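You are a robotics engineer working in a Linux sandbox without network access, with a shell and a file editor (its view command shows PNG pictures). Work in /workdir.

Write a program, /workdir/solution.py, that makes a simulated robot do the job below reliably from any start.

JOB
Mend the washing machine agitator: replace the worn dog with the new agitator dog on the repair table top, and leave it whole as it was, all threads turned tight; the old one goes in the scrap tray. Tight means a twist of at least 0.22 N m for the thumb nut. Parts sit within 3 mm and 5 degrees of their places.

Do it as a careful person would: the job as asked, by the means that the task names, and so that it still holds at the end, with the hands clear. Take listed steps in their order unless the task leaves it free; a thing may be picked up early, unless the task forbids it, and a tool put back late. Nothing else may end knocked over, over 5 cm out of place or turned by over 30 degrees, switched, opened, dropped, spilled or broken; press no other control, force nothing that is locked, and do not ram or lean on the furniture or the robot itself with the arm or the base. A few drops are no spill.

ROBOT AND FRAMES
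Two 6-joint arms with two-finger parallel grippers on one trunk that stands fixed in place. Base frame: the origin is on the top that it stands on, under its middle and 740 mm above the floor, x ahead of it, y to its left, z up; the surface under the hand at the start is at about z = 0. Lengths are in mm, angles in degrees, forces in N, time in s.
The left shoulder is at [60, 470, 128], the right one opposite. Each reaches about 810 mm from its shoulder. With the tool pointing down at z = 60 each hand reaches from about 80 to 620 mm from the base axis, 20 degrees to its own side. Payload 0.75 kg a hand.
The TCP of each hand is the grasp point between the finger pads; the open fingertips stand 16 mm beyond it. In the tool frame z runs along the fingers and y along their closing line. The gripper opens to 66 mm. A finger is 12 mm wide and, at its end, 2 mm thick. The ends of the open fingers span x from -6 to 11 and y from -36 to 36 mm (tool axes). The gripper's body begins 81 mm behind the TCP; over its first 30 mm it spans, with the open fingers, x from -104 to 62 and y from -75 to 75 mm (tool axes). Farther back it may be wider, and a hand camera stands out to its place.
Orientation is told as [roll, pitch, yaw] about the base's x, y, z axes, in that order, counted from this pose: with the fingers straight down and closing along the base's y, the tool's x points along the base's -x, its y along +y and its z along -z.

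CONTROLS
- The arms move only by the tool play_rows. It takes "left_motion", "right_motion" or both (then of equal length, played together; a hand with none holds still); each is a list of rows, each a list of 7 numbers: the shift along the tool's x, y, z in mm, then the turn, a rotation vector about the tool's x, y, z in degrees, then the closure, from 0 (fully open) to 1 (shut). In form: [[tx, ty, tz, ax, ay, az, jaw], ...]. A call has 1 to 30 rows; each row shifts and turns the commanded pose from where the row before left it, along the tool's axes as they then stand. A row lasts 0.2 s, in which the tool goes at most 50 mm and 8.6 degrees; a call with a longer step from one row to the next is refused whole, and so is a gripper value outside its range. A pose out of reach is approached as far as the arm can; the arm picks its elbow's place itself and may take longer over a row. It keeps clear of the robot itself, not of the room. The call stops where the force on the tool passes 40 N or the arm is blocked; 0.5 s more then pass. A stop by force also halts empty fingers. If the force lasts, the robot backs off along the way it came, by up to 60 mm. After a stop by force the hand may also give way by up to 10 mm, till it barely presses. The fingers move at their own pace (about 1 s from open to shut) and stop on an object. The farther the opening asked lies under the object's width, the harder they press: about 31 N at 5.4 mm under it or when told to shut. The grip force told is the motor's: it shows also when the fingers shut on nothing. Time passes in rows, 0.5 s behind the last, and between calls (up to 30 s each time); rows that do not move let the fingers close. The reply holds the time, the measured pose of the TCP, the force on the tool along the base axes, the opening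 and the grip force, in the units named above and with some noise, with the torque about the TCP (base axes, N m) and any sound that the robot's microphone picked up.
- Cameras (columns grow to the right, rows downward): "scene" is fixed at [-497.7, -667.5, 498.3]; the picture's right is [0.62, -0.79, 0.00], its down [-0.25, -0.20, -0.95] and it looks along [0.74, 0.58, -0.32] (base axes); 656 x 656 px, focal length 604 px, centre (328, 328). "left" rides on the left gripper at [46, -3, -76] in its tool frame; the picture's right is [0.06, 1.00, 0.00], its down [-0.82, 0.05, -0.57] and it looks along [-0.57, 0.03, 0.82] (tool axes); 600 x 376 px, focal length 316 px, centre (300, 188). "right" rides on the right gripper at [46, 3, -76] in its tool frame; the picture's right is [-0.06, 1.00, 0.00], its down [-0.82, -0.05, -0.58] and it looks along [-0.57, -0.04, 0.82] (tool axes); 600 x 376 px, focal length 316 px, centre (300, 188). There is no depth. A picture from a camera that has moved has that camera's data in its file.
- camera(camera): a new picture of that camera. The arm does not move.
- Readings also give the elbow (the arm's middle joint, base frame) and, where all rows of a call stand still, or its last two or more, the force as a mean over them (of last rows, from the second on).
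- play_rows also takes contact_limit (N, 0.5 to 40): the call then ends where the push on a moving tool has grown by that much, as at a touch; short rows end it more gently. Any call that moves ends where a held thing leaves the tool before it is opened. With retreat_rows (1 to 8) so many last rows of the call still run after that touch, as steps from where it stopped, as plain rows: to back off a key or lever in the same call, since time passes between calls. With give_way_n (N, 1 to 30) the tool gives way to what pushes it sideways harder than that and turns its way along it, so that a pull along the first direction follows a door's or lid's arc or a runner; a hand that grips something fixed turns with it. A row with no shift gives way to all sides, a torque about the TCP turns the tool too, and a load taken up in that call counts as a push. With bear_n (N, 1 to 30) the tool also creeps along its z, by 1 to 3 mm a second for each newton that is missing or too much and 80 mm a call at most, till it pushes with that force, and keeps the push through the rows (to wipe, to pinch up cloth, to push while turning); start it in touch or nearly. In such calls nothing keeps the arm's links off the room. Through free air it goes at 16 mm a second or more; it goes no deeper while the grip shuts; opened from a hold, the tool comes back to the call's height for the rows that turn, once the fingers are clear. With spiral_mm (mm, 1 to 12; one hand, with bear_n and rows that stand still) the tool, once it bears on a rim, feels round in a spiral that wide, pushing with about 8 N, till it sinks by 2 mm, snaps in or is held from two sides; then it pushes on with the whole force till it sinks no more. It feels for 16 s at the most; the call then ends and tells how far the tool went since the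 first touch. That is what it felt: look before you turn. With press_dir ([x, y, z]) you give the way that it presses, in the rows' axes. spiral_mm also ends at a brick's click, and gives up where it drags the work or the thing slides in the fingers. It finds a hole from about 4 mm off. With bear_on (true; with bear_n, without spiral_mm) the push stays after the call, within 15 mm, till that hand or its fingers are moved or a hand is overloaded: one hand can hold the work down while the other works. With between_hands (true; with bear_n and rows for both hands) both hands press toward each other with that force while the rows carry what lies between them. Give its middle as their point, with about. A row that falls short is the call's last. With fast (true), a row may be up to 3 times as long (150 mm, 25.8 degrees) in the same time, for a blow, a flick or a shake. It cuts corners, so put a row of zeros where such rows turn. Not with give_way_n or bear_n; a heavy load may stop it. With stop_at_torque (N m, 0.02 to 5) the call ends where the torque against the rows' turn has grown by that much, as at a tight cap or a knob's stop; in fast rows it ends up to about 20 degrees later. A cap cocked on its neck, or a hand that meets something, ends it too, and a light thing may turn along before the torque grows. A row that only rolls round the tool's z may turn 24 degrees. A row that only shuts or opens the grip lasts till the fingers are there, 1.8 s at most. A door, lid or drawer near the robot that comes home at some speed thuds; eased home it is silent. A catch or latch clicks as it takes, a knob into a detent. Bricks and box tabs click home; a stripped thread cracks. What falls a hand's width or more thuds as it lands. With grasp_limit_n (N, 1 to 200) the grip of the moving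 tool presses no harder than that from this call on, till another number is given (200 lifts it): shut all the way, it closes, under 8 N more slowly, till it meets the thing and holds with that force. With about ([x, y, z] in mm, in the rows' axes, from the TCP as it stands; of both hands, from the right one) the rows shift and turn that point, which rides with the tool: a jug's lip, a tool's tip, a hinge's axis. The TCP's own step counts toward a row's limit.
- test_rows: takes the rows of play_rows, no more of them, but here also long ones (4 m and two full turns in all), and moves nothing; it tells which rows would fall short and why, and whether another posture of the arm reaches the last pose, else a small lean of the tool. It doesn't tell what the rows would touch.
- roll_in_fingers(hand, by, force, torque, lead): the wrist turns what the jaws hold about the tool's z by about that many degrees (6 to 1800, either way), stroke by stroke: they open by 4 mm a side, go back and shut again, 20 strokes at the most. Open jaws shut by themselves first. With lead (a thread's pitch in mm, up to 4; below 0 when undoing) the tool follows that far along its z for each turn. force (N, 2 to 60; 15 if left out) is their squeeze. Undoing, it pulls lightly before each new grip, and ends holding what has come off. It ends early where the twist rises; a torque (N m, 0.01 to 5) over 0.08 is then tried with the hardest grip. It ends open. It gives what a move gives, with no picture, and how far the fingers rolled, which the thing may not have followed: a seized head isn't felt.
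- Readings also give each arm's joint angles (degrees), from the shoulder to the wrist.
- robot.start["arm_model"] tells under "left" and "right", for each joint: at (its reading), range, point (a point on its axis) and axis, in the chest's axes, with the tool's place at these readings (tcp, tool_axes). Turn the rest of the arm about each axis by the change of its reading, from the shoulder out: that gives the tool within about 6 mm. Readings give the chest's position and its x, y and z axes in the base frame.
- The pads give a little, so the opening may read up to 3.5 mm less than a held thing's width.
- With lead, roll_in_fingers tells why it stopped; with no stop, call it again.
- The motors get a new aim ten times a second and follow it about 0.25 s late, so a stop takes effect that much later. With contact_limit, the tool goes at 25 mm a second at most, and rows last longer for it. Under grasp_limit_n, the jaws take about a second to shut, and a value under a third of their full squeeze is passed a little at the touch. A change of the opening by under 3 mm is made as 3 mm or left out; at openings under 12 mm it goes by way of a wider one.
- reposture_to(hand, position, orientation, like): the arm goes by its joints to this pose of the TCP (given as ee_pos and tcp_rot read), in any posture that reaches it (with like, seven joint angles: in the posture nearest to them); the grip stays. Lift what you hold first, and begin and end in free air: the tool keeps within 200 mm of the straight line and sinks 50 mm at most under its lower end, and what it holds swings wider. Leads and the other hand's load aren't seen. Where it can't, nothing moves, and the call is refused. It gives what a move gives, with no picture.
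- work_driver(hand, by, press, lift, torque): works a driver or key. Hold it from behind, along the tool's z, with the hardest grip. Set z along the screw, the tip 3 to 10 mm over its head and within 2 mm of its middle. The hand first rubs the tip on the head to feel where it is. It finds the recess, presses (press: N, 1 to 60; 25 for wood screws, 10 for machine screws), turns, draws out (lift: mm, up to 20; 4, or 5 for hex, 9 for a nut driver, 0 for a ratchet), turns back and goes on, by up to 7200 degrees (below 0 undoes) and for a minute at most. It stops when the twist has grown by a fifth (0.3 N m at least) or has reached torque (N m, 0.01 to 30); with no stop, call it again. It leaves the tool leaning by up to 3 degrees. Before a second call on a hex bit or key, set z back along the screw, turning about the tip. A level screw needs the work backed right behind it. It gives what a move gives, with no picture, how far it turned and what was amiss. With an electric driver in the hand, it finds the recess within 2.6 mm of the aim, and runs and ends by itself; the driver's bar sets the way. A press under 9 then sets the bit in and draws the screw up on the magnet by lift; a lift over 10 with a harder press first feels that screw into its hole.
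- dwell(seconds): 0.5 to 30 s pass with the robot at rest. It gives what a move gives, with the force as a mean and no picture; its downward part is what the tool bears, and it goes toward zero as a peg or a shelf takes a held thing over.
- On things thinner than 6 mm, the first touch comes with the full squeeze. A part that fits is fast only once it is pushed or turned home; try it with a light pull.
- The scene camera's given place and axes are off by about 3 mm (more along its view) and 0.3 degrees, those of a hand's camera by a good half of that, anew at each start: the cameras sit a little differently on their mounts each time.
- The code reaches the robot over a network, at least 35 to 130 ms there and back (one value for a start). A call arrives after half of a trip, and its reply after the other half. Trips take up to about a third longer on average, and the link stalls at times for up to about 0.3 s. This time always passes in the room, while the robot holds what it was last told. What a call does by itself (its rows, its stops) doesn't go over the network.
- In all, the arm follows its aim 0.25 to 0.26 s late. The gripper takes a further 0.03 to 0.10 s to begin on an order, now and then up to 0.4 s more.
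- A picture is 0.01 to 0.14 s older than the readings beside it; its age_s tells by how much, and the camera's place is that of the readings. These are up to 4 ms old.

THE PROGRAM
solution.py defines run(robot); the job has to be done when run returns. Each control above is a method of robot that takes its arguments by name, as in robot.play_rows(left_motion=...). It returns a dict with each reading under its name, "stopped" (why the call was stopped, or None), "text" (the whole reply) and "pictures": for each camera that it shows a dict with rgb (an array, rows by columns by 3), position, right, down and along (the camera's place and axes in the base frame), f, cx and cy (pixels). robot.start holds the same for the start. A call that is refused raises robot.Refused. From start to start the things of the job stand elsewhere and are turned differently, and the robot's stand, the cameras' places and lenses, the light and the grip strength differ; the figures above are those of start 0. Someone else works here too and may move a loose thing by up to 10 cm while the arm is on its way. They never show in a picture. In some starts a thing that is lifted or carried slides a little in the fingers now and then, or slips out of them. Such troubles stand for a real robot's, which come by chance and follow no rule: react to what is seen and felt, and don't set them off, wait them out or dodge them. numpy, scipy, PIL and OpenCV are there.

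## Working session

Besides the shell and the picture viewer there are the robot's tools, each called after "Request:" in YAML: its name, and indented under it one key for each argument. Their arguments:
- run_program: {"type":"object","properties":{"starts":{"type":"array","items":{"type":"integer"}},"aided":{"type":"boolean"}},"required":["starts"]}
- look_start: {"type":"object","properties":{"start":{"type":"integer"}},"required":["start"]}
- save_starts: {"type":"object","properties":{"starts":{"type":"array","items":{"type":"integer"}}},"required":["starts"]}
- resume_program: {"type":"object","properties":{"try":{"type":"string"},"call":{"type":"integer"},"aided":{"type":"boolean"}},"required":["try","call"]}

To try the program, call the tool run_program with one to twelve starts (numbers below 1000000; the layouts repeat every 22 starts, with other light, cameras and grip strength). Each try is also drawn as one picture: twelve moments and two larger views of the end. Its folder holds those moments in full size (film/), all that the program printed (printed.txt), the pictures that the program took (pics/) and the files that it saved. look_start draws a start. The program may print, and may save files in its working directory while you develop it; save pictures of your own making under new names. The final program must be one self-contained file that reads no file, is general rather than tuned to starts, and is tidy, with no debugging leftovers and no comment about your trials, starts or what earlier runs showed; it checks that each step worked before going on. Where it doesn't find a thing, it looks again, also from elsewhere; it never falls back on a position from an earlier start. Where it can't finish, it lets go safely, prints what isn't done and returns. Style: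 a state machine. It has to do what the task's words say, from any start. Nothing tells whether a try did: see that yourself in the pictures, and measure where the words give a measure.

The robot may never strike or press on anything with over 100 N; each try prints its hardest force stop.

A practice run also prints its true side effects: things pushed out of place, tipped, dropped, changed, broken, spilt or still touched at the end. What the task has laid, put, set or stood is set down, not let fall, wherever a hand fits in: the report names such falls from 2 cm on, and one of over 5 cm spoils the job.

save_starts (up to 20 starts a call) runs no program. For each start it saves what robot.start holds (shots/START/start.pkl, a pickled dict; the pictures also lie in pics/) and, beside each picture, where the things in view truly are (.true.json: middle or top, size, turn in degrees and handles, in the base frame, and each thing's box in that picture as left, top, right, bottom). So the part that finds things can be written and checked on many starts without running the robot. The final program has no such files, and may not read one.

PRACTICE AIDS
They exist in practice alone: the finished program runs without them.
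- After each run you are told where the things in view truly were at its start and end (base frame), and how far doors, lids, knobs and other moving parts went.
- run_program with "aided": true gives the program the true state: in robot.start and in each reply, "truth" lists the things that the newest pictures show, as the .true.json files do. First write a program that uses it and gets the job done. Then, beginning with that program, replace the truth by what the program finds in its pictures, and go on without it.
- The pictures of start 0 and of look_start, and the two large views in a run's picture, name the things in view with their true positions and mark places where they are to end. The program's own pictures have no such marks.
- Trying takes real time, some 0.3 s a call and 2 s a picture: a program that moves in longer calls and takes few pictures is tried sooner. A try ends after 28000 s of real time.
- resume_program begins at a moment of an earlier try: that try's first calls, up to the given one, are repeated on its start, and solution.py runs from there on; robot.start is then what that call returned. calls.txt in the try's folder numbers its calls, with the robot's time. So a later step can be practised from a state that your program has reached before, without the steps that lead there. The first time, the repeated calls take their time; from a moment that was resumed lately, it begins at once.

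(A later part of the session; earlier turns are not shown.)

```bash
cd /workdir; cat src/h_scout.py src/i_fitter.py
```

```text
# ---------------------------------------------------------------- moving about and looking

class Scout:
    """Finds the things and keeps track of them. Only one arm at a time is away from its rest."""

    def __init__(self, robot):
        self.arms = [Arm(robot, side) for side in ('left', 'right')]
        self.room = Room()
        self.agitator = self.room.agitator
        self.calibration = Calibration(self.arms)

    def fly(self, arm, goal):
        for leg in self.room.route(arm, goal):
            arm.follow(leg)

    def rest(self, arm):
        goal = upright(260, 470 * arm.sign, 360) @ DOWN
        if norm(offset(arm.pose, goal)[:3]) > 50:
            self.fly(arm, goal)

    def travel(self, arm, goal):
        for other in self.arms:
            if other is not arm:
                self.rest(other)
        self.fly(arm, goal)

    def sweep(self, arm):
        """Looks all round from high up, and learns the table's colour."""
        views = []
        for yaw in arm.sign * np.arange(105, -196, -60):
            self.travel(arm, upright(245, 250 * arm.sign, 350, yaw) @ shift(-80) @ DOWN)
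            views.append(arm.look())
        near = TABLE[(abs(TABLE[:, 0] - 220) < 230) & (abs(TABLE[:, 1]) < 550)]
        hues = np.vstack([view.sample(view.hues(), view.pixels(near)[None])[0][view.shows(near, ())] for view in views])
        hues = hues[hues[:, 2] > np.median(hues[:, 2]) - 0.7]
        arm.wood = np.median(hues[hues[:, 0] > np.percentile(hues[:, 0], 40)], 0).astype(np.float32)
        return views

    def guess(self, thing, shape, views):
        poses, scores = self.room.seek(thing, shape, views)
        thing.pose = poses[scores.argmax()]

    def learn(self, views):
        """Calibrates on the views that show most of the agitator first; those that fail get a second turn."""
        shape, stand = self.agitator.shape, self.calibration.stands[-1]
        views = sorted(views, key=lambda view: -len(view.edges(shape, stand)[0]))
        for _ in range(min(len(views), 2)):
            views = [view for view in views if not self.calibration.add(view, shape)]
        self.agitator.pose = self.calibration.stands[-1]
        return len(views)

    def circle_agitator(self, arm, count, lowest):
        """Calibrates the arm on count views of the agitator from postures as unlike as may be."""
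        views = []
        while count:
            if len(views) == 10:
                raise Failure(f'the {arm.side} camera cannot make out the agitator')
            middle, tried = self.agitator.pose[:3, 3] + [0, 0, 130], [view.joints for view in views]
            self.travel(arm, self.room.vantage(arm, self.agitator, middle, (250, 320, 410, 530, 680), tried, lowest)[1])
            views.append(arm.look())
            count -= not self.learn(views[-1:])
        return views

    def look_at(self, thing, point, distance, views):
        """A view of the point, by the hand that is best placed, unlike the earlier views."""
        lowest = 320 if thing in (self.agitator, self.room.leaflet) else 140
        options = []
        for arm in self.arms:
            tried = [view.joints for view in views if view.arm is arm]
            options.append((*self.room.vantage(arm, thing, point, distance * np.array([1, 1.3, 1.7, 2.2]), tried,
                                               lowest), arm))
        effort, pose, arm = min(options, key=lambda option: option[0])
        if effort == np.inf:
            return None
        self.travel(arm, pose)
        return arm.look()

    def sight(self, view, thing, guess, reach):
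        """Takes the thing's pose from the view; tells whether the view showed it within reach of the guess."""
        blockers = self.room.blockers(view, thing)
        fits = [view.find(thing.shape, guess @ turn(2, side), reach, thing.twirl, blockers) for side in thing.sides]
        fit = max(fits, key=lambda fit: fit.edges + fit.colour / 4 + 0.08 * (fit is fits[0]))
        if fit.good:
            thing.pose = upright(*fit.pose[:3, 3], yaw_of(fit.pose))
        return fit.good

    def inspect(self, arm, thing):
        """Measures the thing afresh from where the arm stands."""
        view = arm.look()
        if not self.sight(view, thing, thing.pose, 14):
            raise Lost(thing, 'is not where it was')
        return view

    def locate(self, thing, earlier=()):
        """Finds the thing by its colours, and makes sure by a close look. As long as it does not show, the hands
        look at what they have not seen of the table, nearest first to where it was."""
        origin = upright(250, 0) if thing.pose is None else thing.pose
        middle, views, refuted = thing.shape.skin[:, :3].mean(0), [], []
        unseen = TABLE[np.argsort(apart(shift(*TABLE.T), origin))]
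        unseen = unseen[self.room.distance(unseen, thing) > 15]

        def likeliest():
            poses, scores = self.room.seek(thing, thing.shape, [*earlier, *views])
            scores *= sum(apart(poses, pose) < 30 for pose in refuted) < 2
            return poses[scores.argmax()] if scores.max() > 0.2 else None

        guess = likeliest() if earlier else origin
        while len(views) < 14 and len(unseen):
            if guess is None:
                view = self.look_at(thing, unseen[0], 350, views)
                unseen = unseen[norm(unseen - unseen[0], axis=1) > 60]
            else:
                view = self.look_at(thing, carry(guess, middle[None])[0], 150 + 1.5 * thing.radius, views)
                refuted.append(guess)
            if view:
                views.append(view)
                unseen = unseen[~view.shows(unseen, self.room.blockers(view, thing))]
                if guess is not None and self.sight(view, thing, guess, 12 + thing.radius / 2):
                    return views
            guess = likeliest()
        raise Failure(f'the {thing.name} cannot be found')

    def gauge(self, view, part):
        """How far the part lies above its place on the agitator, or None if it is not there."""
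        place, blockers = self.agitator.pose @ part.seat, [(self.agitator.without(part), self.agitator.pose)]
        pose = view.search(part.shape, place, shifts(0, 1, 9, 0.25), 0.5, blockers)
        fit = view.refine(part.shape, pose, pose, (1, 1, 0.3, 1, 1, 0.1 + part.twirl / 15), blockers)
        return pose[2, 3] - place[2, 3] if fit.good else None

    def behold(self, arm):
        """Measures how the load lies in the fingers, where it may have slid down; tells whether that was seen."""
        view, part = arm.look(), arm.load
        before, steps = view.tool @ arm.hold, lattice(span(3, 1), span(1, 1), [0], [0], span(12, 4), [0])
        poses = (shift(z=np.arange(-18, 5))[:, None] @ view.tool @ twist(steps) @ arm.hold).reshape(-1, 4, 4)
        pose = poses[np.argmax(view.scores(part.shape, poses, before, 1) - norm(offset(poses, before), axis=1) / 300)]
        expected = shift(z=min(pose[2, 3] - before[2, 3] + 2, 0)) @ before
        fit = view.refine(part.shape, pose, expected, (3, 1, 1.5, 0.5, 1.5, 0.1 + part.twirl / 45), axes=view.tool)
        if fit.good:
            arm.hold = inv(view.tool) @ fit.pose
        return fit.good

    def mounted(self, part):
        """Looks from several sides whether the part is on the agitator, and notes what was seen."""
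        agitator, place, views = self.agitator, self.agitator.pose @ part.seat, []
        others = [other for other in agitator.parts if other is not part]
        agitator.parts, part.pose = others + [part], None
        for _ in range(3):
            view = self.look_at(agitator, place[:3, 3], 220, views)
            if view and self.sight(view, agitator, agitator.pose, 20) and self.gauge(view, part) is not None:
                return True
            views += [view] if view else []
        agitator.parts, part.pose = others, upright(*place[:2, 3], yaw=yaw_of(place))
        return False
# ---------------------------------------------------------------- handling the parts

PITCH = 1.25  # of the stud's thread
NUT_DOWN, NUT_LOOSE = 176., 183.  # the height of the nut when it is tight, and when it lies on the thread's end
FIRM_TWIST = 0.46  # N m, as read: the 0.22 asked for, the wrist's friction and a margin
PROBES = 1.3 * np.array([(0, 0), (1, 0), (-1, 0), (0, 1), (0, -1), (1, 1), (-1, -1), (1, -1), (-1, 1), (2, 0), (-2, 0)])


class Fitter(Scout):
    """Takes parts up, carries them, and sets them down or in."""

    def holder(self, part):
        return self.agitator if part in self.agitator.parts else part

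    def approach(self, part, plan):
        """Takes hold of the part as the plan says. The plan is made anew till a look from above bears it out."""
        for _ in range(4):
            move, place = plan(), self.room.place_of(part)
            move.arm.grip(part.opening)
            self.travel(move.arm, self.room.hover(place, move.hold))
            self.inspect(move.arm, self.holder(part))
            if abs(offset(self.room.place_of(part), place)).max() < 8:
                break
        arm, grasp = move.arm, self.room.place_of(part) @ inv(move.hold)
        arm.go(shift(z=28) @ grasp)
        arm.settle(shift(z=28) @ grasp, 1.5, 3)
        if arm.lower(grasp, 7) > 5:
            raise Lost(self.holder(part), 'stops the open fingers')
        self.inspect(arm, self.holder(part))
        self.clasp(arm, part, move.hold)
        return arm

    def clasp(self, arm, part, hold):
        place = self.room.place_of(part)
        if abs(offset(place @ inv(hold), arm.pose)).max() > 12:
            raise Lost(self.holder(part), 'has moved')
        arm.settle(place @ inv(hold), 0.7)
        arm.grip(0)
        if abs(arm.gap - part.width) > 5:
            raise Lost(part, 'was missed by the fingers')
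        arm.load, arm.hold = part, shift(*(inv(arm.pose) @ place - hold)[:3, 3] * [1, 0, 1]) @ hold

    def lift(self, arm):
        """Draws the gripped part up, slowly at first; tells whether it came loose."""
        part = arm.load
        goal = self.room.hover(arm.pose @ arm.hold, arm.hold)
        if not arm.pull(LIGHT_PULL if part is self.room.nut else 25):
            return False
        if part in self.agitator.parts:
            self.agitator.parts.remove(part)
        part.pose = None
        arm.go(shift(z=8) @ arm.pose, 3, touching=True)
        arm.go(goal, 12)
        self.behold(arm)
        return True

    def take(self, part, plan):
        arm = self.approach(part, plan)
        if not self.lift(arm):
            raise Lost(part, 'is stuck')
        return arm

    def release(self, arm):
        """Opens the fingers without a jerk and takes them straight up."""
        part, goal = arm.load, self.room.hover(arm.pose @ arm.hold, arm.hold)
        arm.relax()
        arm.grip(part.opening)
        arm.go(goal, 12)

    def set_down(self, arm, place):
        part = arm.load
        self.travel(arm, self.room.hover(place, arm.hold))
        self.behold(arm)
        goal = place @ inv(arm.hold)
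        arm.go(shift(z=12) @ goal)
        if arm.lower(shift(z=-10) @ goal, 3) > 17:
            raise Blocked(f'the {part.name} meets something above the table')
        part.pose = upright(*(arm.pose @ arm.hold)[:3, 3], yaw_of(arm.pose @ arm.hold))
        self.release(arm)
        self.inspect(arm, part)

    def put_aside(self, arm, berth):
        """Sets the load down on a free spot near the berth."""
        spots, cramped = self.room.spots(arm.load)
        self.set_down(arm, self.room.plan([arm], arm.load, spots, cramped / 4 + apart(spots, berth) / 20).goal)

    def fetch(self, part, goals, within):
        """Gets the part into a hand that can bring it to one of the goals, passing it by the table if need be."""
        def plan():
            return self.room.plan(self.arms, part, *goals(), within)

        for _ in range(4):
            if not any(arm.load for arm in self.arms):
                self.take(part, plan)
            move = plan()
            if apart(move.goal, within.pose) < 40:
                return move.arm
            self.set_down(move.arm, move.goal)
        raise Failure(f'the {part.name} cannot be brought to the {within.name}')

    def insert(self, arm, part, high):
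        """Lowers the part onto the agitator till it rests at most high above its seat; where it meets a rim, it is
        tried again a little to the side."""
        self.travel(arm, self.room.hover(self.agitator.pose @ part.seat, arm.hold))
        for x, y in PROBES:
            if not self.behold(arm):
                raise Lost(part, 'lies askew in the fingers')
            goal = self.agitator.pose @ part.seat @ inv(arm.hold) @ shift(x, y)
            gate = shift(z=part.gate - part.seat[2, 3]) @ goal
            arm.go(gate, 12)
            arm.settle(gate, 0.5, 6)
            height = arm.lower(shift(z=-8) @ goal, 2.5 if part.radius < 40 else 3.5) - 8
            if height < -4:
                raise Lost(self.agitator, f'is not under the {part.name}')
            if height < high:
                self.agitator.parts.append(part)
                return height
            arm.go(shift(z=gate[2, 3] - arm.pose[2, 3]) @ arm.pose, 6)
        raise Lost(self.agitator, f'does not take the {part.name}')

    def press_cup(self, arm):
        """Pushes the gripped cup down, ever harder, till it snaps home."""
        start = arm.pose
        for depth in range(3, 31, 3):
            arm.follow(arm.solve(shift(z=-depth) @ start)[None], touching=True)
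            if 'snap' in arm.heard or arm.lift > 27:
                return

    def slide(self, part, goal):
        """Slides the whole agitator along the table by the part. The hand trails, so it aims beyond the goal."""
        for _ in range(5):
            if apart(self.agitator.pose, goal) < 5:
                return
            for arm in self.arms:
                arm.heard.clear()
            arm = self.approach(part, lambda: self.room.hauling(self.arms, part, goal))
            end = shift(*offset(goal, self.agitator.pose)[:2]) @ arm.pose
            start, aim = arm.pose, shift(z=-1.5) @ end
            try:
                for _ in range(4):
                    arm.go(aim, 8, touching=True)
                    if apart(arm.pose, end) < 1:
                        break
                    aim = shift(*offset(end, arm.pose)[:2] * 0.8) @ aim
            finally:
                self.agitator.pose = shift(*offset(arm.pose, start)[:2]) @ self.agitator.pose
            if 'pop' in arm.heard:
                arm.relax()
                self.press_cup(arm)
            self.release(arm)
            self.inspect(arm, self.agitator)
        raise Failure('the agitator does not slide into place')

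    def nut_hold(self, arm, roll):
        """The move by which the arm holds the nut on the stud with its wrist at that roll."""
        nut = self.room.nut
        holds = nut.holds(np.arange(0, 360, 5))
        rolls = arm.solve(self.agitator.pose @ nut.seat @ inv(holds))[:, 5]
        return cheapest(abs(rolls - roll)[None], arm, holds, [None])

    def regrip_nut(self, arm, roll):
        """Lets the nut go, rolls the wrist, and takes the nut again where it is seen; tells its height."""
        nut = self.room.nut
        arm.relax()
        arm.grip(nut.opening)
        arm.spin(roll - arm.joints[5])
        height = self.gauge(self.inspect(arm, self.agitator), nut)
        if height is None:
            raise Lost(nut, 'is not seen on the stud')
        nut.seat = shift(z=height) @ nut.seat
        self.clasp(arm, nut, nut.holds([yaw_of(arm.pose) - yaw_of(self.agitator.pose)])[0])
        return nut.seat[2, 3]

    def turn_nut(self, arm, angle, press, **options):
        """Turns the gripped nut, bearing on it by press; tells whether a stop ended that."""
        nut, roll = self.room.nut, arm.joints[5]
        arm.go(shift(z=-press) @ arm.pose, touching=True)
        stopped = arm.spin(angle, angle * PITCH / 360, **options)
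        nut.seat = shift(z=max(nut.seat[2, 3] - (arm.joints[5] - roll) * PITCH / 360, NUT_DOWN))
        return stopped

    def tighten_nut(self, arm):
        """Turns the nut on by small steps, bearing on it so that the base stays; tells whether the twist got firm."""
        self.turn_nut(arm, 20, 4, step=2.5)
        for _ in range(5):
            if arm.torque < FIRM_TWIST:
                arm.spin(7, step=2.5)
        return arm.torque > FIRM_TWIST - 0.07

    def free(self, arm):
        """Leaves the hand open and clear of everything; a loose part in it is set down."""
        part = arm.load
        if part and arm.gap < part.width - 6:
            arm.load = None
            if part not in self.agitator.parts:
                part.pose = upright(*arm.pose[:2, 3], yaw=yaw_of(arm.pose @ arm.hold))
        elif part in self.agitator.parts:
            self.release(arm)
        if not arm.load and arm.gap < 60:
            arm.grip(arm.gap + 12)
        floor = CLEAR_OF_STUD if apart(arm.pose, self.agitator.pose) < 110 else HOVER
        drop = floor + (arm.load.grip if arm.load else 40) - arm.pose[2, 3]
        if drop > 0:
            arm.rise(drop, 10)
        if arm.load:
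            self.put_aside(arm, arm.pose)
```

```bash
cd /workdir; cat src/j_job.py tools/hooks.py tools/x_base.py tools/mkx.sh; for f in l.sh cr.py g.py ld.py bh.py mv.py fin.py t6.py t5.py pl.py sv.py w1.py; do echo "=== $f"; cat tmp/$f; done
```

```text
# ---------------------------------------------------------------- the job

class State(enum.Enum):
    CALIBRATE = 'find the agitator'
    SURVEY = 'find the other things on the table'
    CUP_OFF = 'take off the cup'
    SLIDE_OUT = 'slide the agitator to where a hand can work on it'
    NUT_OFF = 'unscrew the nut'
    RETAINER_OFF = 'take off the retainer'
    SLEEVE_OFF = 'take off the sleeve'
    DOG_OUT = 'put the worn dog in the scrap tray'
    DOG_IN = 'set in the new dog'
    SLEEVE_ON = 'put on the sleeve'
    RETAINER_ON = 'put on the retainer'
    NUT_ON = 'screw the nut tight'
    CUP_ON = 'press on the cup'
    SLIDE_BACK = 'slide the agitator back'
    DONE = 'take the hands clear'


class Job(Fitter):
    """The state machine. After a mishap the things are found again, and the same state is entered afresh."""

    def __init__(self, robot):
        super().__init__(robot)
        self.state, self.views, self.doubtful = State.CALIBRATE, [], []
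        self.worker = self.home = self.workplace = self.berths = None
        room = self.room
        self.machine = {  # state: what it does, and the next state
            State.CALIBRATE: (self.calibrate, State.SURVEY),
            State.SURVEY: (self.survey, State.CUP_OFF),
            State.CUP_OFF: (lambda: self.take_off(room.cup), State.SLIDE_OUT),
            State.SLIDE_OUT: (self.slide_out, State.NUT_OFF),
            State.NUT_OFF: (self.unscrew, State.RETAINER_OFF),
            State.RETAINER_OFF: (lambda: self.take_off(room.retainer), State.SLEEVE_OFF),
            State.SLEEVE_OFF: (lambda: self.take_off(room.sleeve), State.DOG_OUT),
            State.DOG_OUT: (self.scrap_dog, State.DOG_IN),
            State.DOG_IN: (lambda: self.put_on(room.new_dog), State.SLEEVE_ON),
            State.SLEEVE_ON: (lambda: self.put_on(room.sleeve), State.RETAINER_ON),
            State.RETAINER_ON: (lambda: self.put_on(room.retainer), State.NUT_ON),
            State.NUT_ON: (self.screw_on, State.CUP_ON),
            State.CUP_ON: (self.press_on, State.SLIDE_BACK),
            State.SLIDE_BACK: (lambda: self.slide(room.cup, self.home), State.DONE)}

    def run(self):
        mishaps = collections.Counter()
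        while self.state is not State.DONE and mishaps[self.state] < 6:
            action, following = self.machine[self.state]
            try:
                if self.doubtful:
                    self.recover()
                action()
                self.state = following
            except (Failure, self.arms[0].robot.Refused) as trouble:
                print(f'While trying to {self.state.value}: {trouble}.')
                mishaps[self.state] += 1
                thing = trouble.thing if isinstance(trouble, Lost) else self.agitator
                if self.worker and thing not in self.doubtful:
                    self.doubtful.append(thing)
        self.withdraw()
        undone = [state.value for state in list(State)[list(State).index(self.state):-1]]
        print('Not done: ' + '; '.join(undone) + '.' if undone else 'The agitator is mended.')

    def withdraw(self):
        for step, arm in itertools.product((self.free, self.rest), self.arms):
            with contextlib.suppress(Failure, arm.robot.Refused):
                step(arm)

    def recover(self):
        """Frees the hands, and finds again each thing whose place is in doubt."""
        for arm in self.arms:
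            self.free(arm)
        while self.doubtful:
            thing = self.doubtful[-1]
            near = isinstance(thing, Part) and apart(self.room.place_of(thing), self.agitator.pose) < 45
            if not (near and self.mounted(thing)):
                self.locate(thing)
            self.doubtful.pop()

    def calibrate(self):
        views = [view for arm in self.arms for view in self.sweep(arm)]
        self.guess(self.agitator, CUP.at(self.room.cup.seat), views)
        self.calibration.stands.append(self.agitator.pose)
        self.learn(views)
        for view in views:
            view.place()
        self.guess(self.room.leaflet, LEAFLET, views)
        for arm in self.arms[::-1]:
            views += self.circle_agitator(arm, 4, 320)
        for view in views:
            view.place()
        self.views, self.home = views, self.agitator.pose

    def survey(self):
        room = self.room
        for thing in (room.leaflet, room.tray, room.new_dog):
            self.views += self.locate(thing, self.views)
        room.note_clutter(self.views)
        self.worker, self.workplace, self.berths = room.workplace(self.arms)
        self.views.clear()

    def take_off(self, part):
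        if part in self.agitator.parts:
            berth = self.berths[part.name]
            self.put_aside(self.take(part, lambda: self.room.plan(self.arms, part, berth[None])), berth)

    def slide_out(self):
        """The hand that is to work there is calibrated once more, in the postures of that work."""
        arm, nut, home = self.worker, self.room.nut, self.calibration.stands[0]
        self.slide(nut, self.workplace)
        self.calibration.stands.append(upright(*self.agitator.pose[:2, 3]))
        arm.grip(WIDEST)
        self.circle_agitator(arm, 2, 260)
        for roll in (-140, -50, 50, 140):
            self.travel(arm, shift(z=90) @ self.agitator.pose @ nut.seat @ inv(self.nut_hold(arm, roll).hold))
            self.learn([arm.look()])
        self.home = shift(*offset(self.calibration.stands[0], home)[:2]) @ self.home

    def unscrew(self):
        """Near the thread's end, a light pull after each stroke tells whether the nut has come off."""
        arm, nut = self.worker, self.room.nut
        if nut not in self.agitator.parts:
            return
        self.approach(nut, lambda: self.nut_hold(arm, 150))
        for stroke in range(14):
            self.turn_nut(arm, -150 - arm.joints[5], 0 if stroke else 4)
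            if (nut.seat[2, 3] > NUT_LOOSE - 0.3 or stroke > 7) and self.lift(arm):
                self.put_aside(arm, self.berths[nut.name])
                return
            self.regrip_nut(arm, 150)
        raise Failure('the nut does not come off')

    def find_worn_dog(self):
        """Turns the model of the carrier till the worn dog lies in its first pocket; the round parts are to come
        back as they stood. The new dog is to be held as the worn one is."""
        arm, room, agitator = self.worker, self.room, self.agitator
        self.travel(arm, shift(z=60) @ agitator.pose @ shift(z=NUT_DOWN) @ inv(self.nut_hold(arm, 0).hold))
        arm.grip(WIDEST)
        view = arm.look()
        agitator.pose = view.search(agitator.shape, agitator.pose, shifts(3, 1.5), 1.5, yaws=np.arange(0, 90, 3))
        colours = [view.colour(WORN_DOG, pose[None], pose)[0] - view.colour(NEW_DOG, pose[None], pose)[0]
                   for pose in agitator.pose @ POCKETS]
        agitator.pose = agitator.pose @ turn(2, 90 * np.argmax(colours))
        if not self.sight(view, agitator, agitator.pose, 6) or self.gauge(view, room.worn_dog) is None:
            raise Lost(agitator, 'does not show its worn dog')
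        for part in (room.sleeve, room.retainer, room.cup):
            part.seat = upright(0, 0, part.seat[2, 3], -yaw_of(agitator.pose))
        room.new_dog.seated_holds = room.seating(arm, room.worn_dog).hold[None]

    def scrap_dog(self):
        room, dog = self.room, self.room.worn_dog
        if dog in self.agitator.parts:
            self.find_worn_dog()
        while room.support(dog) is not room.tray:
            arm = self.fetch(dog, room.scrap, room.tray)
            self.travel(arm, shift(z=55) @ room.hover(room.plan([arm], dog, *room.scrap(), room.tray).goal, arm.hold))
            self.inspect(arm, room.tray)
            self.set_down(arm, room.plan([arm], dog, *room.scrap(), room.tray).goal)

    def bring(self, part):
        """Measures the agitator while the hand is empty, then fetches the part."""
        arm = self.worker
        tool = self.agitator.pose @ part.seat @ inv(self.room.seating(arm, part).hold)
        self.travel(arm, shift(z=245 - tool[2, 3]) @ tool)
        self.inspect(arm, self.agitator)
        return self.fetch(part, lambda: ((self.agitator.pose @ part.seat)[None], 0), self.agitator)

    def check_seat(self, arm, part, within):
        height = self.gauge(self.inspect(arm, self.agitator), part)
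        if height is None or height > within:
            raise Lost(part, 'is not on its seat')

    def put_on(self, part):
        if part not in self.agitator.parts:
            arm = self.bring(part)
            self.insert(arm, part, 3)
            self.release(arm)
            self.check_seat(arm, part, 3)

    def screw_on(self):
        """When the nut is down the twist rises; the hand then bears on it, so that the base stays, and turns on."""
        arm, nut = self.worker, self.room.nut
        if nut in self.agitator.parts:
            self.approach(nut, lambda: self.nut_hold(arm, 0))
        else:
            nut.seat = shift(z=NUT_LOOSE)
            nut.seat = shift(z=NUT_LOOSE + self.insert(self.bring(nut), nut, 9))
        for _ in range(16):
            stopped = self.turn_nut(arm, 112 - arm.joints[5], 1.2, step=12, stop_at_torque=0.15)
            if stopped and nut.seat[2, 3] < NUT_DOWN + 2 and self.tighten_nut(arm):
                nut.seat = shift(z=NUT_DOWN)
                self.release(arm)
                self.check_seat(arm, nut, 3)
                return
            self.regrip_nut(arm, -160)
        raise Failure('the nut does not get tight')

    def press_on(self):
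        cup = self.room.cup
        for arm in self.arms:
            arm.heard.clear()
        if cup in self.agitator.parts:
            arm = self.approach(cup, lambda: self.room.seating(self.worker, cup))
        else:
            arm = self.bring(cup)
            self.insert(arm, cup, 9)
        self.press_cup(arm)
        self.release(arm)
        self.check_seat(arm, cup, 3 if 'snap' in arm.heard else 0.8)


def run(robot):
    Job(robot).run()
import resource, pickle, time, os, traceback, sys
np.set_printoptions(precision=2, suppress=True, linewidth=200)
_S = dict(calls=0, t=0., truth={}, pics=0, depth=0, t0=time.time(), views=[], fit=None)
_out = open('out.txt', 'w'); os.makedirs('fits', exist_ok=True)
NAMES = {'agitator': 'agitator base', 'new dog': 'agitator dog', 'cup': 'softener cup', 'nut': 'thumb nut', 'retainer': 'retainer plate', 'sleeve': 'auger sleeve', 'scrap tray': 'scrap tray', 'leaflet': 'leaflet'}
def log(*a): print(f"[{_S['calls']} t{_S['t']:.0f} r{time.time()-_S['t0']:.0f}]" + ' ' * _S['depth'], *a, file=_out, flush=True)
def P(p): return 'None' if p is None else f"({p[0,3]:.1f},{p[1,3]:.1f},{p[2,3]:.1f}|{yaw_of(p):.1f},{min(tilt_of(p),180-tilt_of(p)):.1f})"
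def true_of(name):
    for k, o in _S['truth'].items():
        if 'centre' in o and (k == NAMES.get(name) or (name == 'worn dog' and 'worn' in k)): return f"T({o['centre'][0]:.0f},{o['centre'][1]:.0f},{o['foot_top_z'][0]:.0f}|{o['yaw']:.0f},{o['tilt']})"
    return ''
class Proxy:
    def __init__(s, r): s.r, s.start, s.Refused = r, r.start, r.Refused
    def __getattr__(s, n):
        def f(**k):
            r = getattr(s.r, n)(**k); _S['calls'] += 1; _S['t'] = r.get('t', _S['t'])
            if n == 'camera': _S['truth'] = {o['name']: o for o in r.get('truth') or []}; _S['pic'] = r['pictures'][k['camera']]
            for line in r['text'].split('\n'):
                if 'heard' in line or 'stopped' in line or 'reach' in line: log('>>', line[:200])
            return r
        return f
def wrap(cls, name, after=None):
    f = getattr(cls, name)
    def g(self, *a, **k):
        d = ' '.join(getattr(x, 'name', None) or getattr(x, 'side', None) or (P(x) if np.shape(x) == (4, 4) else f'{x:.1f}' if isinstance(x, (int, float)) else '') for x in a if not isinstance(x, (list, tuple)))
        if not after: log(name, d)
        _S['depth'] += 1
        try: r = f(self, *a, **k)
        finally: _S['depth'] -= 1
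        if after: log(name, d, '->', after(self, r, *a))
        return r
    setattr(cls, name, g)
def overlay(tag):
    if not _S['fit']: return ''
    v, shape, fit, blockers = _S['fit']; _S['fit'] = None; n = f"{v.number:03d}_{tag.replace(' ', '')}"
    im = cv2.resize(v.rgb, None, fx=2, fy=2, interpolation=cv2.INTER_CUBIC)
    if fit.pose is not None:
        for p in v.pixels(v.edges(shape, fit.pose, blockers)[0], fit.pose): cv2.circle(im, tuple(int(x) for x in np.round(((p + .5) * 2 - .5) * 16)), 12, (255, 0, 255), -1, cv2.LINE_AA, 4)
    im = np.ascontiguousarray(im[::-1, ::-1, ::-1]); cv2.putText(im, n, (6, 30), 0, 1, (0, 255, 0), 2); cv2.imwrite(f'fits/{n}.jpg', im)
    return f'#{v.number} e{fit.edges:.2f} c{fit.colour:.2f} all{_S.pop("all", "")}'
_refine = View.refine
def refine(self, shape, pose, expected, slack, blockers=(), *a, **k):
    fit = _refine(self, shape, pose, expected, slack, blockers, *a, **k); b = _S['fit']
    _S.setdefault('all', []).append(round(float(fit.edges), 2))
    if not b or b[0] is not self or fit.edges + fit.colour / 4 > b[2].edges + b[2].colour / 4: _S['fit'] = (self, shape, fit, blockers)
    return fit
View.refine = refine
_look = Arm.look
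def look(self):
    v = _look(self); v.number = len(_S['views']); pic = dict(_S['pic']); pic['rgb'] = cv2.imencode('.png', pic['rgb'])[1]
    _S['views'].append(dict(side=self.side, pic=pic, gap=self.gap, errors=self.errors.copy(), mount=self.mount, wood=self.wood, truth=_S['truth'], load=self.load and self.load.name, hold=self.hold, call=_S['calls'],
                            things={t.name: t.pose for t in JOB.room.standing()}, parts={p.name: p.seat for p in JOB.agitator.parts}))
    return v
Arm.look = look
wrap(Scout, 'sight', lambda s, r, v, t, *a: f"{r} {P(t.pose)} {true_of(t.name)} {overlay(t.name)}")
wrap(Scout, 'gauge', lambda s, r, v, t: f"{r if r is None else round(r, 2)} seat {t.seat[2,3]:.1f} {true_of(t.name)} {overlay('gauge' + t.name)}")
_behold = Scout.behold
def behold(self, arm):
    before = arm.hold
    try: return _behold(self, arm)
    finally: log('behold', arm.load.name, 'change', offset(arm.hold, before), 'hold', arm.hold[:3, 3], P(arm.pose @ arm.hold), true_of(arm.load.name), overlay('held' + arm.load.name))
Scout.behold = behold
wrap(Calibration, 'add', lambda s, r, v, sh: f"{r} {v.arm.side} {P(s.stands[-1])} {true_of('agitator')} {overlay('cal')} " + (str(v.arm.errors[:9]) if r else ''))
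wrap(Scout, 'fly', lambda s, r, a, g: f"miss {offset(a.pose, g)[:3]} q {a.joints.round()}")
wrap(Arm, 'lower', lambda s, r, *a: f"{r:.1f} at {P(s.pose)} F {s.lift}")
wrap(Arm, 'settle', lambda s, r, g, *a: f"{offset(s.pose, g)}")
wrap(Arm, 'grip', lambda s, r, *a: f"{s.gap} {P(s.pose)}")
wrap(Fitter, 'turn_nut', lambda s, r, a, *k: f"{r} j6 {a.joints[5]:.0f} tq {a.torque} F {a.lift} {P(a.pose)} seat {s.room.nut.seat[2,3]:.1f}")
wrap(Fitter, 'press_cup', lambda s, r, a: f"F {a.lift} {P(a.pose @ a.hold)}")
wrap(Arm, 'pull', lambda s, r, *a: f"{r} F {s.lift} {P(s.pose)}")
wrap(Room, 'workplace', lambda s, r, *a: f"{r[0].side} {P(r[1])} " + ' '.join(k + P(v) for k, v in r[2].items()))
for _n in ('calibrate', 'survey', 'slide_out', 'take_off', 'unscrew', 'scrap_dog', 'put_on', 'screw_on', 'press_on', 'recover', 'withdraw'): wrap(Job, _n)
for _n in ('slide', 'insert', 'set_down', 'approach', 'lift', 'release'): wrap(Fitter, _n)
wrap(Scout, 'locate'); wrap(Scout, 'mounted')
wrap(Fitter, 'tighten_nut', lambda s, r, a: f'{r} j6 {a.joints[5]:.0f} tq {a.torque} F {a.lift}')
_print = print
def print(*a, **k):
    if 'file' not in k: log('!!', *a)
    _print(*a, **k)
def things(job):
    r = job.room
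    return {t.name: t for t in (r.agitator, r.tray, r.leaflet, r.cup, r.nut, r.retainer, r.sleeve, r.worn_dog, r.new_dog)}
def snapshot(job):
    d = dict(state=job.state.name, arms=[{k: (v and v.name if k == 'load' else v) for k, v in vars(a).items() if k != 'robot'} for a in job.arms],
             things={n: {k: v for k, v in vars(t).items() if k in ('pose', 'seat') or (k == 'seated_holds' and n == 'new dog')} for n, t in things(job).items()},
             parts=[p.name for p in job.agitator.parts], clutter=job.room.clutter, stands=job.calibration.stands,
             sightings=[(s.arm.side, *s[1:]) for s in job.calibration.sightings], worker=job.worker and job.worker.side,
             home=job.home, workplace=job.workplace, berths=job.berths, start={k: {a: b for a, b in v.items() if a != 'rgb'} for k, v in _S['start'].items()})
    pickle.dump(d, open(f"snap_{_S['calls']}_{job.state.name}.pkl", 'wb'))
def restore(robot, run, call):
    import glob
    d = pickle.load(open(glob.glob(f'/workdir/runs/{run}/snap_{call}_*.pkl')[0], 'rb'))
    robot.start = dict(robot.start, pictures=d['start']); job = Job(robot); T = things(job); A = {a.side: a for a in job.arms}
    for a, v in zip(job.arms, d['arms']): vars(a).update(v); a.load = T.get(v['load'])
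    for n, v in d['things'].items(): vars(T[n]).update(v)
    job.agitator.parts[:] = [T[n] for n in d['parts']]; job.room.clutter = d['clutter']; job.calibration.stands = d['stands']
    job.calibration.sightings = [Sighting(A[s[0]], *s[1:]) for s in d['sightings']]
    job.worker, job.home, job.workplace, job.berths, job.state = A.get(d['worker']), d['home'], d['workplace'], d['berths'], State[d['state']]
    _S['calls'] = call
    return job
RESUME = None; STOP = None
class Halt(BaseException): pass
def run(robot):
    global JOB
    try:
        robot = Proxy(robot)
        JOB = restore(robot, *RESUME) if RESUME else Job(robot); _S['start'] = robot.start['pictures']
        def entered(action):
            def f():
                log('STATE', JOB.state.name, f'cpu {time.process_time():.0f}', 'mem', resource.getrusage(0).ru_maxrss // 1024); snapshot(JOB)
                if JOB.state.name == STOP: raise Halt
                action()
            return f
        JOB.machine = {k: (entered(a), n) for k, (a, n) in JOB.machine.items()}
        JOB.run()
    except Halt: pass
    except Exception: log(traceback.format_exc()); _print(traceback.format_exc()[-600:])
    finally: log('end', f'cpu {time.process_time():.0f}', 'mem', resource.getrusage(0).ru_maxrss // 1024); pickle.dump(_S['views'], open('views.pkl', 'wb'))
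import pickle
np.set_printoptions(precision=2, suppress=True, linewidth=200)
_out = open('out.txt', 'w')
def log(*a): print(*a, file=_out, flush=True)
def P(p): return 'None' if p is None else f"({p[0,3]:.1f},{p[1,3]:.1f},{p[2,3]:.1f}|{yaw_of(p):.1f},{min(tilt_of(p),180-tilt_of(p)):.1f})"
class Spy:
    def __init__(s, r): s.r, s.Refused, s.heard, s.start = r, r.Refused, [], dict(r.start)
    def __getattr__(s, n):
        def f(**k):
            r = getattr(s.r, n)(**k); s.last = r
            for line in r['text'].split('\n'):
                if 'heard' in line or 'stopped' in line: log('   >>', line[:150]); s.heard.append(line)
            return r
        return f
def arm_from(robot, run, n):
    d = pickle.load(open(f'/workdir/runs/{run}/views.pkl', 'rb'))[n]
    robot.start['pictures'] = {d['side']: d['pic']}
    a = Arm(robot, d['side']); a.errors, a.mount, a.wood = d['errors'], d['mount'], d['wood']
    return a, d
#!/bin/bash
cd /workdir; tools/mk.sh tools/x_base.py "$@"
=== l.sh
#!/bin/bash
# l.sh run pattern before after [filter]
grep -v "${5:-zzzz}" /workdir/runs/$1/out.txt | grep -m1 -B$3 -A$4 -- "$2" | sed -E 's/ t[0-9]+ r[0-9]+\]/]/; s/ +/ /g; s/,0\.0\)/)/g; s/all\[[0-9.]*\]//' | cut -c1-170
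=== cr.py
import sys,cv2,numpy as np,glob
# crops around magenta overlay: args run:prefix ...
ims=[]
for a in sys.argv[2:]:
    run,n=a.split(':')
    for f in sorted(glob.glob(f'/workdir/runs/{run}/fits/{n}*')):
        im=cv2.imread(f); m=(im[...,0]>170)&(im[...,2]>170)&(im[...,1]<110)
        ys,xs=np.nonzero(m); cx,cy=(int(np.median(xs)),int(np.median(ys))) if len(xs) else (600,376)
        h=150; pad=cv2.copyMakeBorder(im,h,h,h,h,0); c=pad[cy:cy+2*h,cx:cx+2*h].copy()
        cv2.putText(c,run[4:]+' '+f.split('/')[-1][:-4],(3,14),0,.45,(0,255,0),1); ims.append(c)
cols=int(sys.argv[1])
while len(ims)%cols: ims.append(ims[0]*0)
cv2.imwrite('/workdir/tmp/m.png',np.vstack([np.hstack(ims[i:i+cols]) for i in range(0,len(ims),cols)]))
=== g.py
import sys,cv2,numpy as np,glob
run=sys.argv[1]; cols=int(sys.argv[2]); sc=float(sys.argv[3])
ims=[]
for n in sys.argv[4:]:
    for f in sorted(glob.glob(f'/workdir/runs/{run}/fits/{n}*')): ims.append(cv2.resize(cv2.imread(f),None,fx=sc,fy=sc,interpolation=cv2.INTER_AREA))
while len(ims)%cols: ims.append(ims[0]*0)
cv2.imwrite('/workdir/tmp/m.png',np.vstack([np.hstack(ims[i:i+cols]) for i in range(0,len(ims),cols)]))
=== ld.py
exec(open('/workdir/tools/dev.py').read())
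class FakeArm(Arm):
    def __init__(s, d):
        s.side=d['side']; s.sign=1 if s.side=='left' else -1; s.shoulder=shift(60,470*s.sign,128)
        s.errors=d['errors']; s.mount=d['mount']; s.wood=d['wood']; s.gap=d['gap']; s.load=None; s.hold=d['hold']
_V={}
def views_of(run):
    if run not in _V: _V[run]=pickle.load(open(f'/workdir/runs/{run}/views.pkl','rb'))
    return _V[run]
def view_of(run,n,like=None):
    V=views_of(run); d=dict(V[n])
    if like is not None:
        o=[x for x in V[:like+1 or None] if x['side']==d['side']][-1]; d['errors']=o['errors']; d['wood']=o['wood']
    pic=dict(d['pic']); pic['rgb']=cv2.imdecode(pic['rgb'],1)
    v=View(FakeArm(d),pic); v.d=d; v.number=n
    return v
=== bh.py
import re,sys,glob,numpy as np
for f in sorted(glob.glob(f'/workdir/runs/{sys.argv[1]}_*/out.txt')):
    n=0
    for l in open(f):
        m=re.search(r'behold (.*) change \[([^]]*)\]',l)
        if m:
            n+=1; c=np.array(m[2].split(),float)
            if abs(c[:3]).max()>2.5 or abs(c[3:]).max()>3: print(f.split('/')[-2],re.sub(' +',' ',l)[:190].strip())
    print(f.split('/')[-2],n)
=== mv.py
import pickle,sys,glob,numpy as np
for run in sorted(glob.glob(f'/workdir/runs/{sys.argv[1]}_*')):
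    V=pickle.load(open(run+'/views.pkl','rb')); last={}; held={}
    out=[]
    for n,d in enumerate(V):
        for k,o in d['truth'].items():
            if 'centre' not in o: continue
            p=np.array([*o['centre'][:2],o['foot_top_z'][0],o['yaw']])
            if k in last and np.linalg.norm(p[:2]-last[k][1][:2])>12 and p[2]<6 and last[k][1][2]<6:
                out.append(f"{k} #{last[k][0]}{last[k][1].round().astype(int).tolist()}->#{n}{p.round().astype(int).tolist()}")
            last[k]=(n,p)
    print(run[-10:],*out,sep='\n    ')
=== fin.py
import pickle,sys,glob,numpy as np
# first and last true pose of the parts, relative to the base
for run in sorted(glob.glob(f'/workdir/runs/{sys.argv[1]}_*')):
    V=pickle.load(open(run+'/views.pkl','rb')); first={}; last={}
    for n,d in enumerate(V):
        T=d['truth']
        if 'agitator base' not in T: continue
        b=T['agitator base']
        for k,o in T.items():
            if 'centre' not in o: continue
            r=np.array([o['centre'][0]-b['centre'][0],o['centre'][1]-b['centre'][1],o['foot_top_z'][0],(o['yaw']-b['yaw']+180)%360-180,o['tilt']]) if k!='agitator base' else np.array([*o['centre'][:2],0,o['yaw'],o['tilt']])
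            first.setdefault(k,r); last[k]=r
    print(run.split('/')[-1],' | '.join(f"{k.split()[-1]} {(last[k]-first[k]).round(1).tolist()}" for k in ('agitator base','auger sleeve','retainer plate','thumb nut','softener cup','thrust ring') if k in first))
=== t6.py
exec(open('/workdir/tmp/ld.py').read())
import re,time
# replay behold offline
R=Room(); T={t.name:t for t in (R.cup,R.nut,R.retainer,R.sleeve,R.worn_dog,R.new_dog)}
for run in ('029_start17','029_start2','029_start9'):
    V=views_of(run)
    for l in open(f'/workdir/runs/{run}/out.txt'):
        m=re.search(r'behold (.*) change \[([^]]*)\].*#(\d+) e(\S+) c(\S+)',l)
        if not m: continue
        v=view_of(run,int(m[3])); a=v.arm; a.load=T[m[1]]; a.look=lambda:v; h=a.hold; t=time.time()
        g=Scout.behold(None,a)
        d=offset(a.hold,h)-np.array(m[2].split(),float)
        if not g or abs(d).max()>.5: print(run,m[3],m[1],g,offset(a.hold,h),'was',m[2],f'{time.time()-t:.2f}')
=== t5.py
exec(open('/workdir/tmp/pl.py').read())
import resource
for s in map(int,sys.argv[1:]):
    arms,views,r=setup(s); t=time.time()
    try:
        a,p,b=r.workplace(arms)
        m=r.plan(arms,r.cup,b['cup'][None]); h=r.hauling(arms,r.nut,p)
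        print(s,a.side,xy(r.agitator.pose),'->',xy(p),{k[:3]:xy(v) for k,v in b.items()},'cup by',m.arm.side,round(m.effort,1),round(180-tilt_of(inv(m.hold))),'haul',h.arm.side,round(h.effort,1),round(180-tilt_of(inv(h.hold))),f'{time.time()-t:.0f}s',resource.getrusage(0).ru_maxrss//1024,flush=True)
    except Failure as e: print(s,'FAIL',e,flush=True)
=== pl.py
exec(open('/workdir/tmp/sv.py').read())
import time,sys
E=pickle.load(open('tmp/errors.pkl','rb'))
def setup(s):
    arms,views,T=survey(s)
    for k,a in arms.items(): a.errors=E[s][k]
    for v in views: v.place()
    r=Room(); r.agitator.pose=T['agitator base']; r.tray.pose=T['tray']; r.leaflet.pose=T['leaflet']; r.new_dog.pose=T['agitator dog']
    r.note_clutter(views)
    return list(arms.values()),views,r
def xy(p): return f"({p[0,3]:.0f},{p[1,3]:.0f},{yaw_of(p):.0f})"
=== sv.py
exec(open('/workdir/tools/dev.py').read())
def survey(s):
    L=pickle.load(open(glob.glob(f'/workdir/runs/02[23]_start{s}/log.pkl')[0],'rb'))
    class R: start=pickle.load(open(f'/workdir/shots/{s}/start.pkl','rb'))
    arms={k:Arm(R,k) for k in ('left','right')}; views=[]; T={}
    for l in L:
        for o in l['truth'] or []:
            if 'centre' in o: T[o['name']]=upright(*o['centre'][:2],o['foot_top_z'][0],o['yaw'])
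            elif o['name']=='scrap': T['tray']=upright(*o['top'][:2],0,o['yaw'])
        if l['side']=='scene': continue
        a=arms[l['side']]; a.gap=l['gap']; a.mount=l['mount']; views.append(View(a,l['pic']))
    TABLE=lattice(np.arange(0,450,15),np.arange(-550,551,15),[0])
    for a in arms.values():
        H=np.vstack([v.sample(v.hues(),v.pixels(TABLE)[None])[0][v.sample(v.clear,v.pixels(TABLE)[None])[0]>0.9] for v in views if v.arm is a])
        H=H[H[:,2]>np.median(H[:,2])-0.7]; warm=H[H[:,0]>np.percentile(H[:,0],40)]
        a.wood=np.median(warm,0).astype(np.float32); a.dbg=np.percentile(H[:,0],[5,20,40,50,70,90])
    return arms,views,T
=== w1.py
exec(open('/workdir/tmp/ld.py').read())
ims=[]
for run in sorted(glob.glob('/workdir/runs/029_*')+glob.glob('/workdir/runs/030_*')):
    run=run.split('/')[-1]; V=views_of(run)
    P=lattice(np.arange(400,760,4),span(700,20),[0])
    vs=[view_of(run,n,like=22) for n in range(20)]
    W=np.array([v.sample(v.tone(WOOD),v.pixels(P)[None])[0] for v in vs]).reshape(len(vs),-1,71)
    bare=W.max(0)>0.1
    prof=bare.mean(1); x=np.arange(400,760,4)
    vote=(W>0.1).sum((0,2))/np.maximum((W!=0).sum((0,2)),1)
    print(run[4:],'edge',x[np.argmax(prof<prof[:20].mean()/2)],x[np.argmax(vote<vote[:20].mean()/2)],(prof[::8]*10).astype(int),(vote[::8]*10).astype(int))
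    _V=globals()['_V']; _V.clear()
```

```bash
cd /workdir; ls runs | tail -30; ls runs/030_start4; ls shots | head -50; cat tools/dev.py; python3 tmp/w1.py; nproc; free -g
```

```text
023_start18
023_start19
023_start20
023_start21
024_start10
024_start9
025_start9
026_start9
027_start9
028_start9
029_start0
029_start10
029_start13
029_start17
029_start2
029_start21
029_start6
029_start9
030_start1
030_start11
030_start12
030_start14
030_start15
030_start16
030_start18
030_start3
030_start4
030_start5
030_start7
030_start8
calls.txt
film
film.png
fits
out.txt
pics
printed.txt
snap_0_CALIBRATE.pkl
snap_121_NUT_OFF.pkl
snap_223_RETAINER_OFF.pkl
snap_257_SLEEVE_OFF.pkl
snap_289_DOG_OUT.pkl
snap_364_DOG_IN.pkl
snap_414_DOG_IN.pkl
snap_414_SLEEVE_ON.pkl
snap_46_SURVEY.pkl
snap_475_RETAINER_ON.pkl
snap_529_NUT_ON.pkl
snap_55_CUP_OFF.pkl
snap_656_CUP_ON.pkl
snap_700_SLIDE_BACK.pkl
snap_87_SLIDE_OUT.pkl
solution.py
views.pkl
0
1
10
11
12
13
14
15
16
17
18
19
2
20
21
3
4
5
6
7
8
9
import glob, pickle, json, os
for _f in sorted(glob.glob('/workdir/src/[a-z]_*.py')): exec(compile(open(_f).read(), _f, 'exec'))
np.set_printoptions(precision=2, suppress=True, linewidth=170)
def write(path, im): cv2.imwrite(path, np.ascontiguousarray(im[..., ::-1]))
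def grid(ims, cols):
    ims = list(ims); h = max(i.shape[0] for i in ims); w = max(i.shape[1] for i in ims)
    ims = [np.pad(i, ((0, h-i.shape[0]), (0, w-i.shape[1]), (0, 0))) for i in ims]
    while len(ims) % cols: ims.append(ims[0]*0)
    return np.vstack([np.hstack(ims[i:i+cols]) for i in range(0, len(ims), cols)])
def dots(rgb, items, sc=3, box=None, text='', gamma=1., size=14):
    im = cv2.resize((255*(rgb/255.)**gamma).astype('uint8'), None, fx=sc, fy=sc, interpolation=cv2.INTER_CUBIC)
    for uv, col in items:
        for p in uv:
            if np.abs(p).max() < 3000: cv2.circle(im, tuple(int(v) for v in np.round(((p+0.5)*sc-0.5)*16)), size, col, -1, cv2.LINE_AA, 4)
    if box is not None:
        b = np.clip(np.array(box)*sc, 0, None).astype(int); im = im[b[1]:b[3], b[0]:b[2]]
    if rgb.shape[0] == 376: im = im[::-1, ::-1]
    im = np.ascontiguousarray(im); cv2.putText(im, text, (4, 16), 0, 0.5, (255, 0, 255), 1)
    return im
def oldlog(run):
    D = pickle.load(open(f'/workdir/runs/{run}/log.pkl', 'rb')); out = []
    if isinstance(D, list): return [dict(l, run=run) for l in D if l['cam'] != 'scene']
    last = None
    for l in D['log']:
        if l['kind'] != 'pic': last = l['r']; continue
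        r = l.get('r') if l.get('r') and l['side']+'_ee_pos' in l['r'] else last
        side = l['side']; a = r[side+'_tcp_rot']
        T = shift(*r[side+'_ee_pos'])@turn(2, a[2])@turn(1, a[1])@turn(0, a[0])@DOWN
        pic = l.get('pic') or l['r']['pictures'][side]
        if pic['rgb'].shape[0] != 376: continue
        out.append(dict(side=side, tag=l.get('tag', ''), q=posture(inv(shift(60, 470 if side == 'left' else -470, 128))@T), gap=r[side+'_finger_gap'], pic=pic, truth=l.get('truth') or l['r'].get('truth'), run=run))
    return out
start0 edge 652 648 [9 6 6 6 5 4 5 6 0 0 0 0] [9 5 5 5 4 3 3 4 0 0 0 0]
start10 edge 656 656 [8 5 5 5 5 5 5 6 2 0 0 0] [9 5 5 5 5 5 5 4 1 0 0 0]
start13 edge 664 656 [5 5 5 5 6 6 7 8 4 0 0 0] [5 5 5 5 5 5 5 6 1 0 0 0]
start17 edge 652 648 [5 6 6 7 7 7 8 8 0 0 0 0] [4 4 4 4 4 4 4 4 0 0 0 0]
start2 edge 600 600 [6 6 6 7 8 8 8 0 0 0 0 0] [5 5 5 6 7 7 8 0 0 0 0 0]
start21 edge 608 600 [5 5 5 4 4 6 7 0 0 0 0 0] [4 4 3 3 3 4 4 0 0 0 0 0]
start6 edge 660 656 [6 6 6 6 6 7 7 7 3 0 0 0] [5 6 6 6 6 7 7 6 1 0 0 0]
start9 edge 660 656 [6 6 6 6 5 7 7 8 3 0 0 0] [6 6 6 6 5 6 6 6 1 0 0 0]
start1 edge 652 644 [5 5 6 7 7 7 8 8 0 0 0 0] [5 5 5 5 5 5 5 5 0 0 0 0]
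start11 edge 660 656 [6 6 5 5 5 6 7 7 3 0 0 0] [7 6 5 5 5 5 5 5 1 0 0 0]
start12 edge 656 652 [6 6 6 6 5 6 6 7 2 0 0 0] [7 7 7 7 6 6 6 7 0 0 0 0]
start14 edge 604 600 [5 5 4 4 6 6 7 0 0 0 0 0] [6 6 5 5 6 6 6 0 0 0 0 0]
start15 edge 652 652 [7 7 7 7 7 7 7 7 0 0 0 0] [7 7 7 7 7 7 7 6 0 0 0 0]
start16 edge 660 648 [5 5 6 6 7 7 7 8 2 0 0 0] [5 5 5 5 5 5 5 5 1 0 0 0]
start18 edge 652 648 [9 8 6 6 5 4 5 6 2 0 0 0] [9 6 6 6 5 4 5 5 0 0 0 0]
start3 edge 656 652 [5 5 5 5 4 5 6 7 2 0 0 0] [6 6 6 6 5 6 6 6 0 0 0 0]
start4 edge 660 656 [6 6 6 6 5 6 7 8 3 0 0 0] [6 6 6 6 5 6 6 6 2 0 0 0]
start5 edge 652 648 [6 6 6 6 6 7 8 8 0 0 0 0] [6 7 7 7 6 7 8 8 0 0 0 0]
start7 edge 656 656 [5 5 5 5 5 6 6 6 0 0 0 0] [5 5 5 5 5 5 5 4 0 0 0 0]
start8 edge 660 660 [5 5 6 6 6 7 7 6 6 0 0 0] [4 4 4 4 3 3 3 3 2 0 0 0]
2
               total        used        free      shared  buff/cache   available
Mem:               3           0           2           0           0           3
Swap:              0           0           0
```

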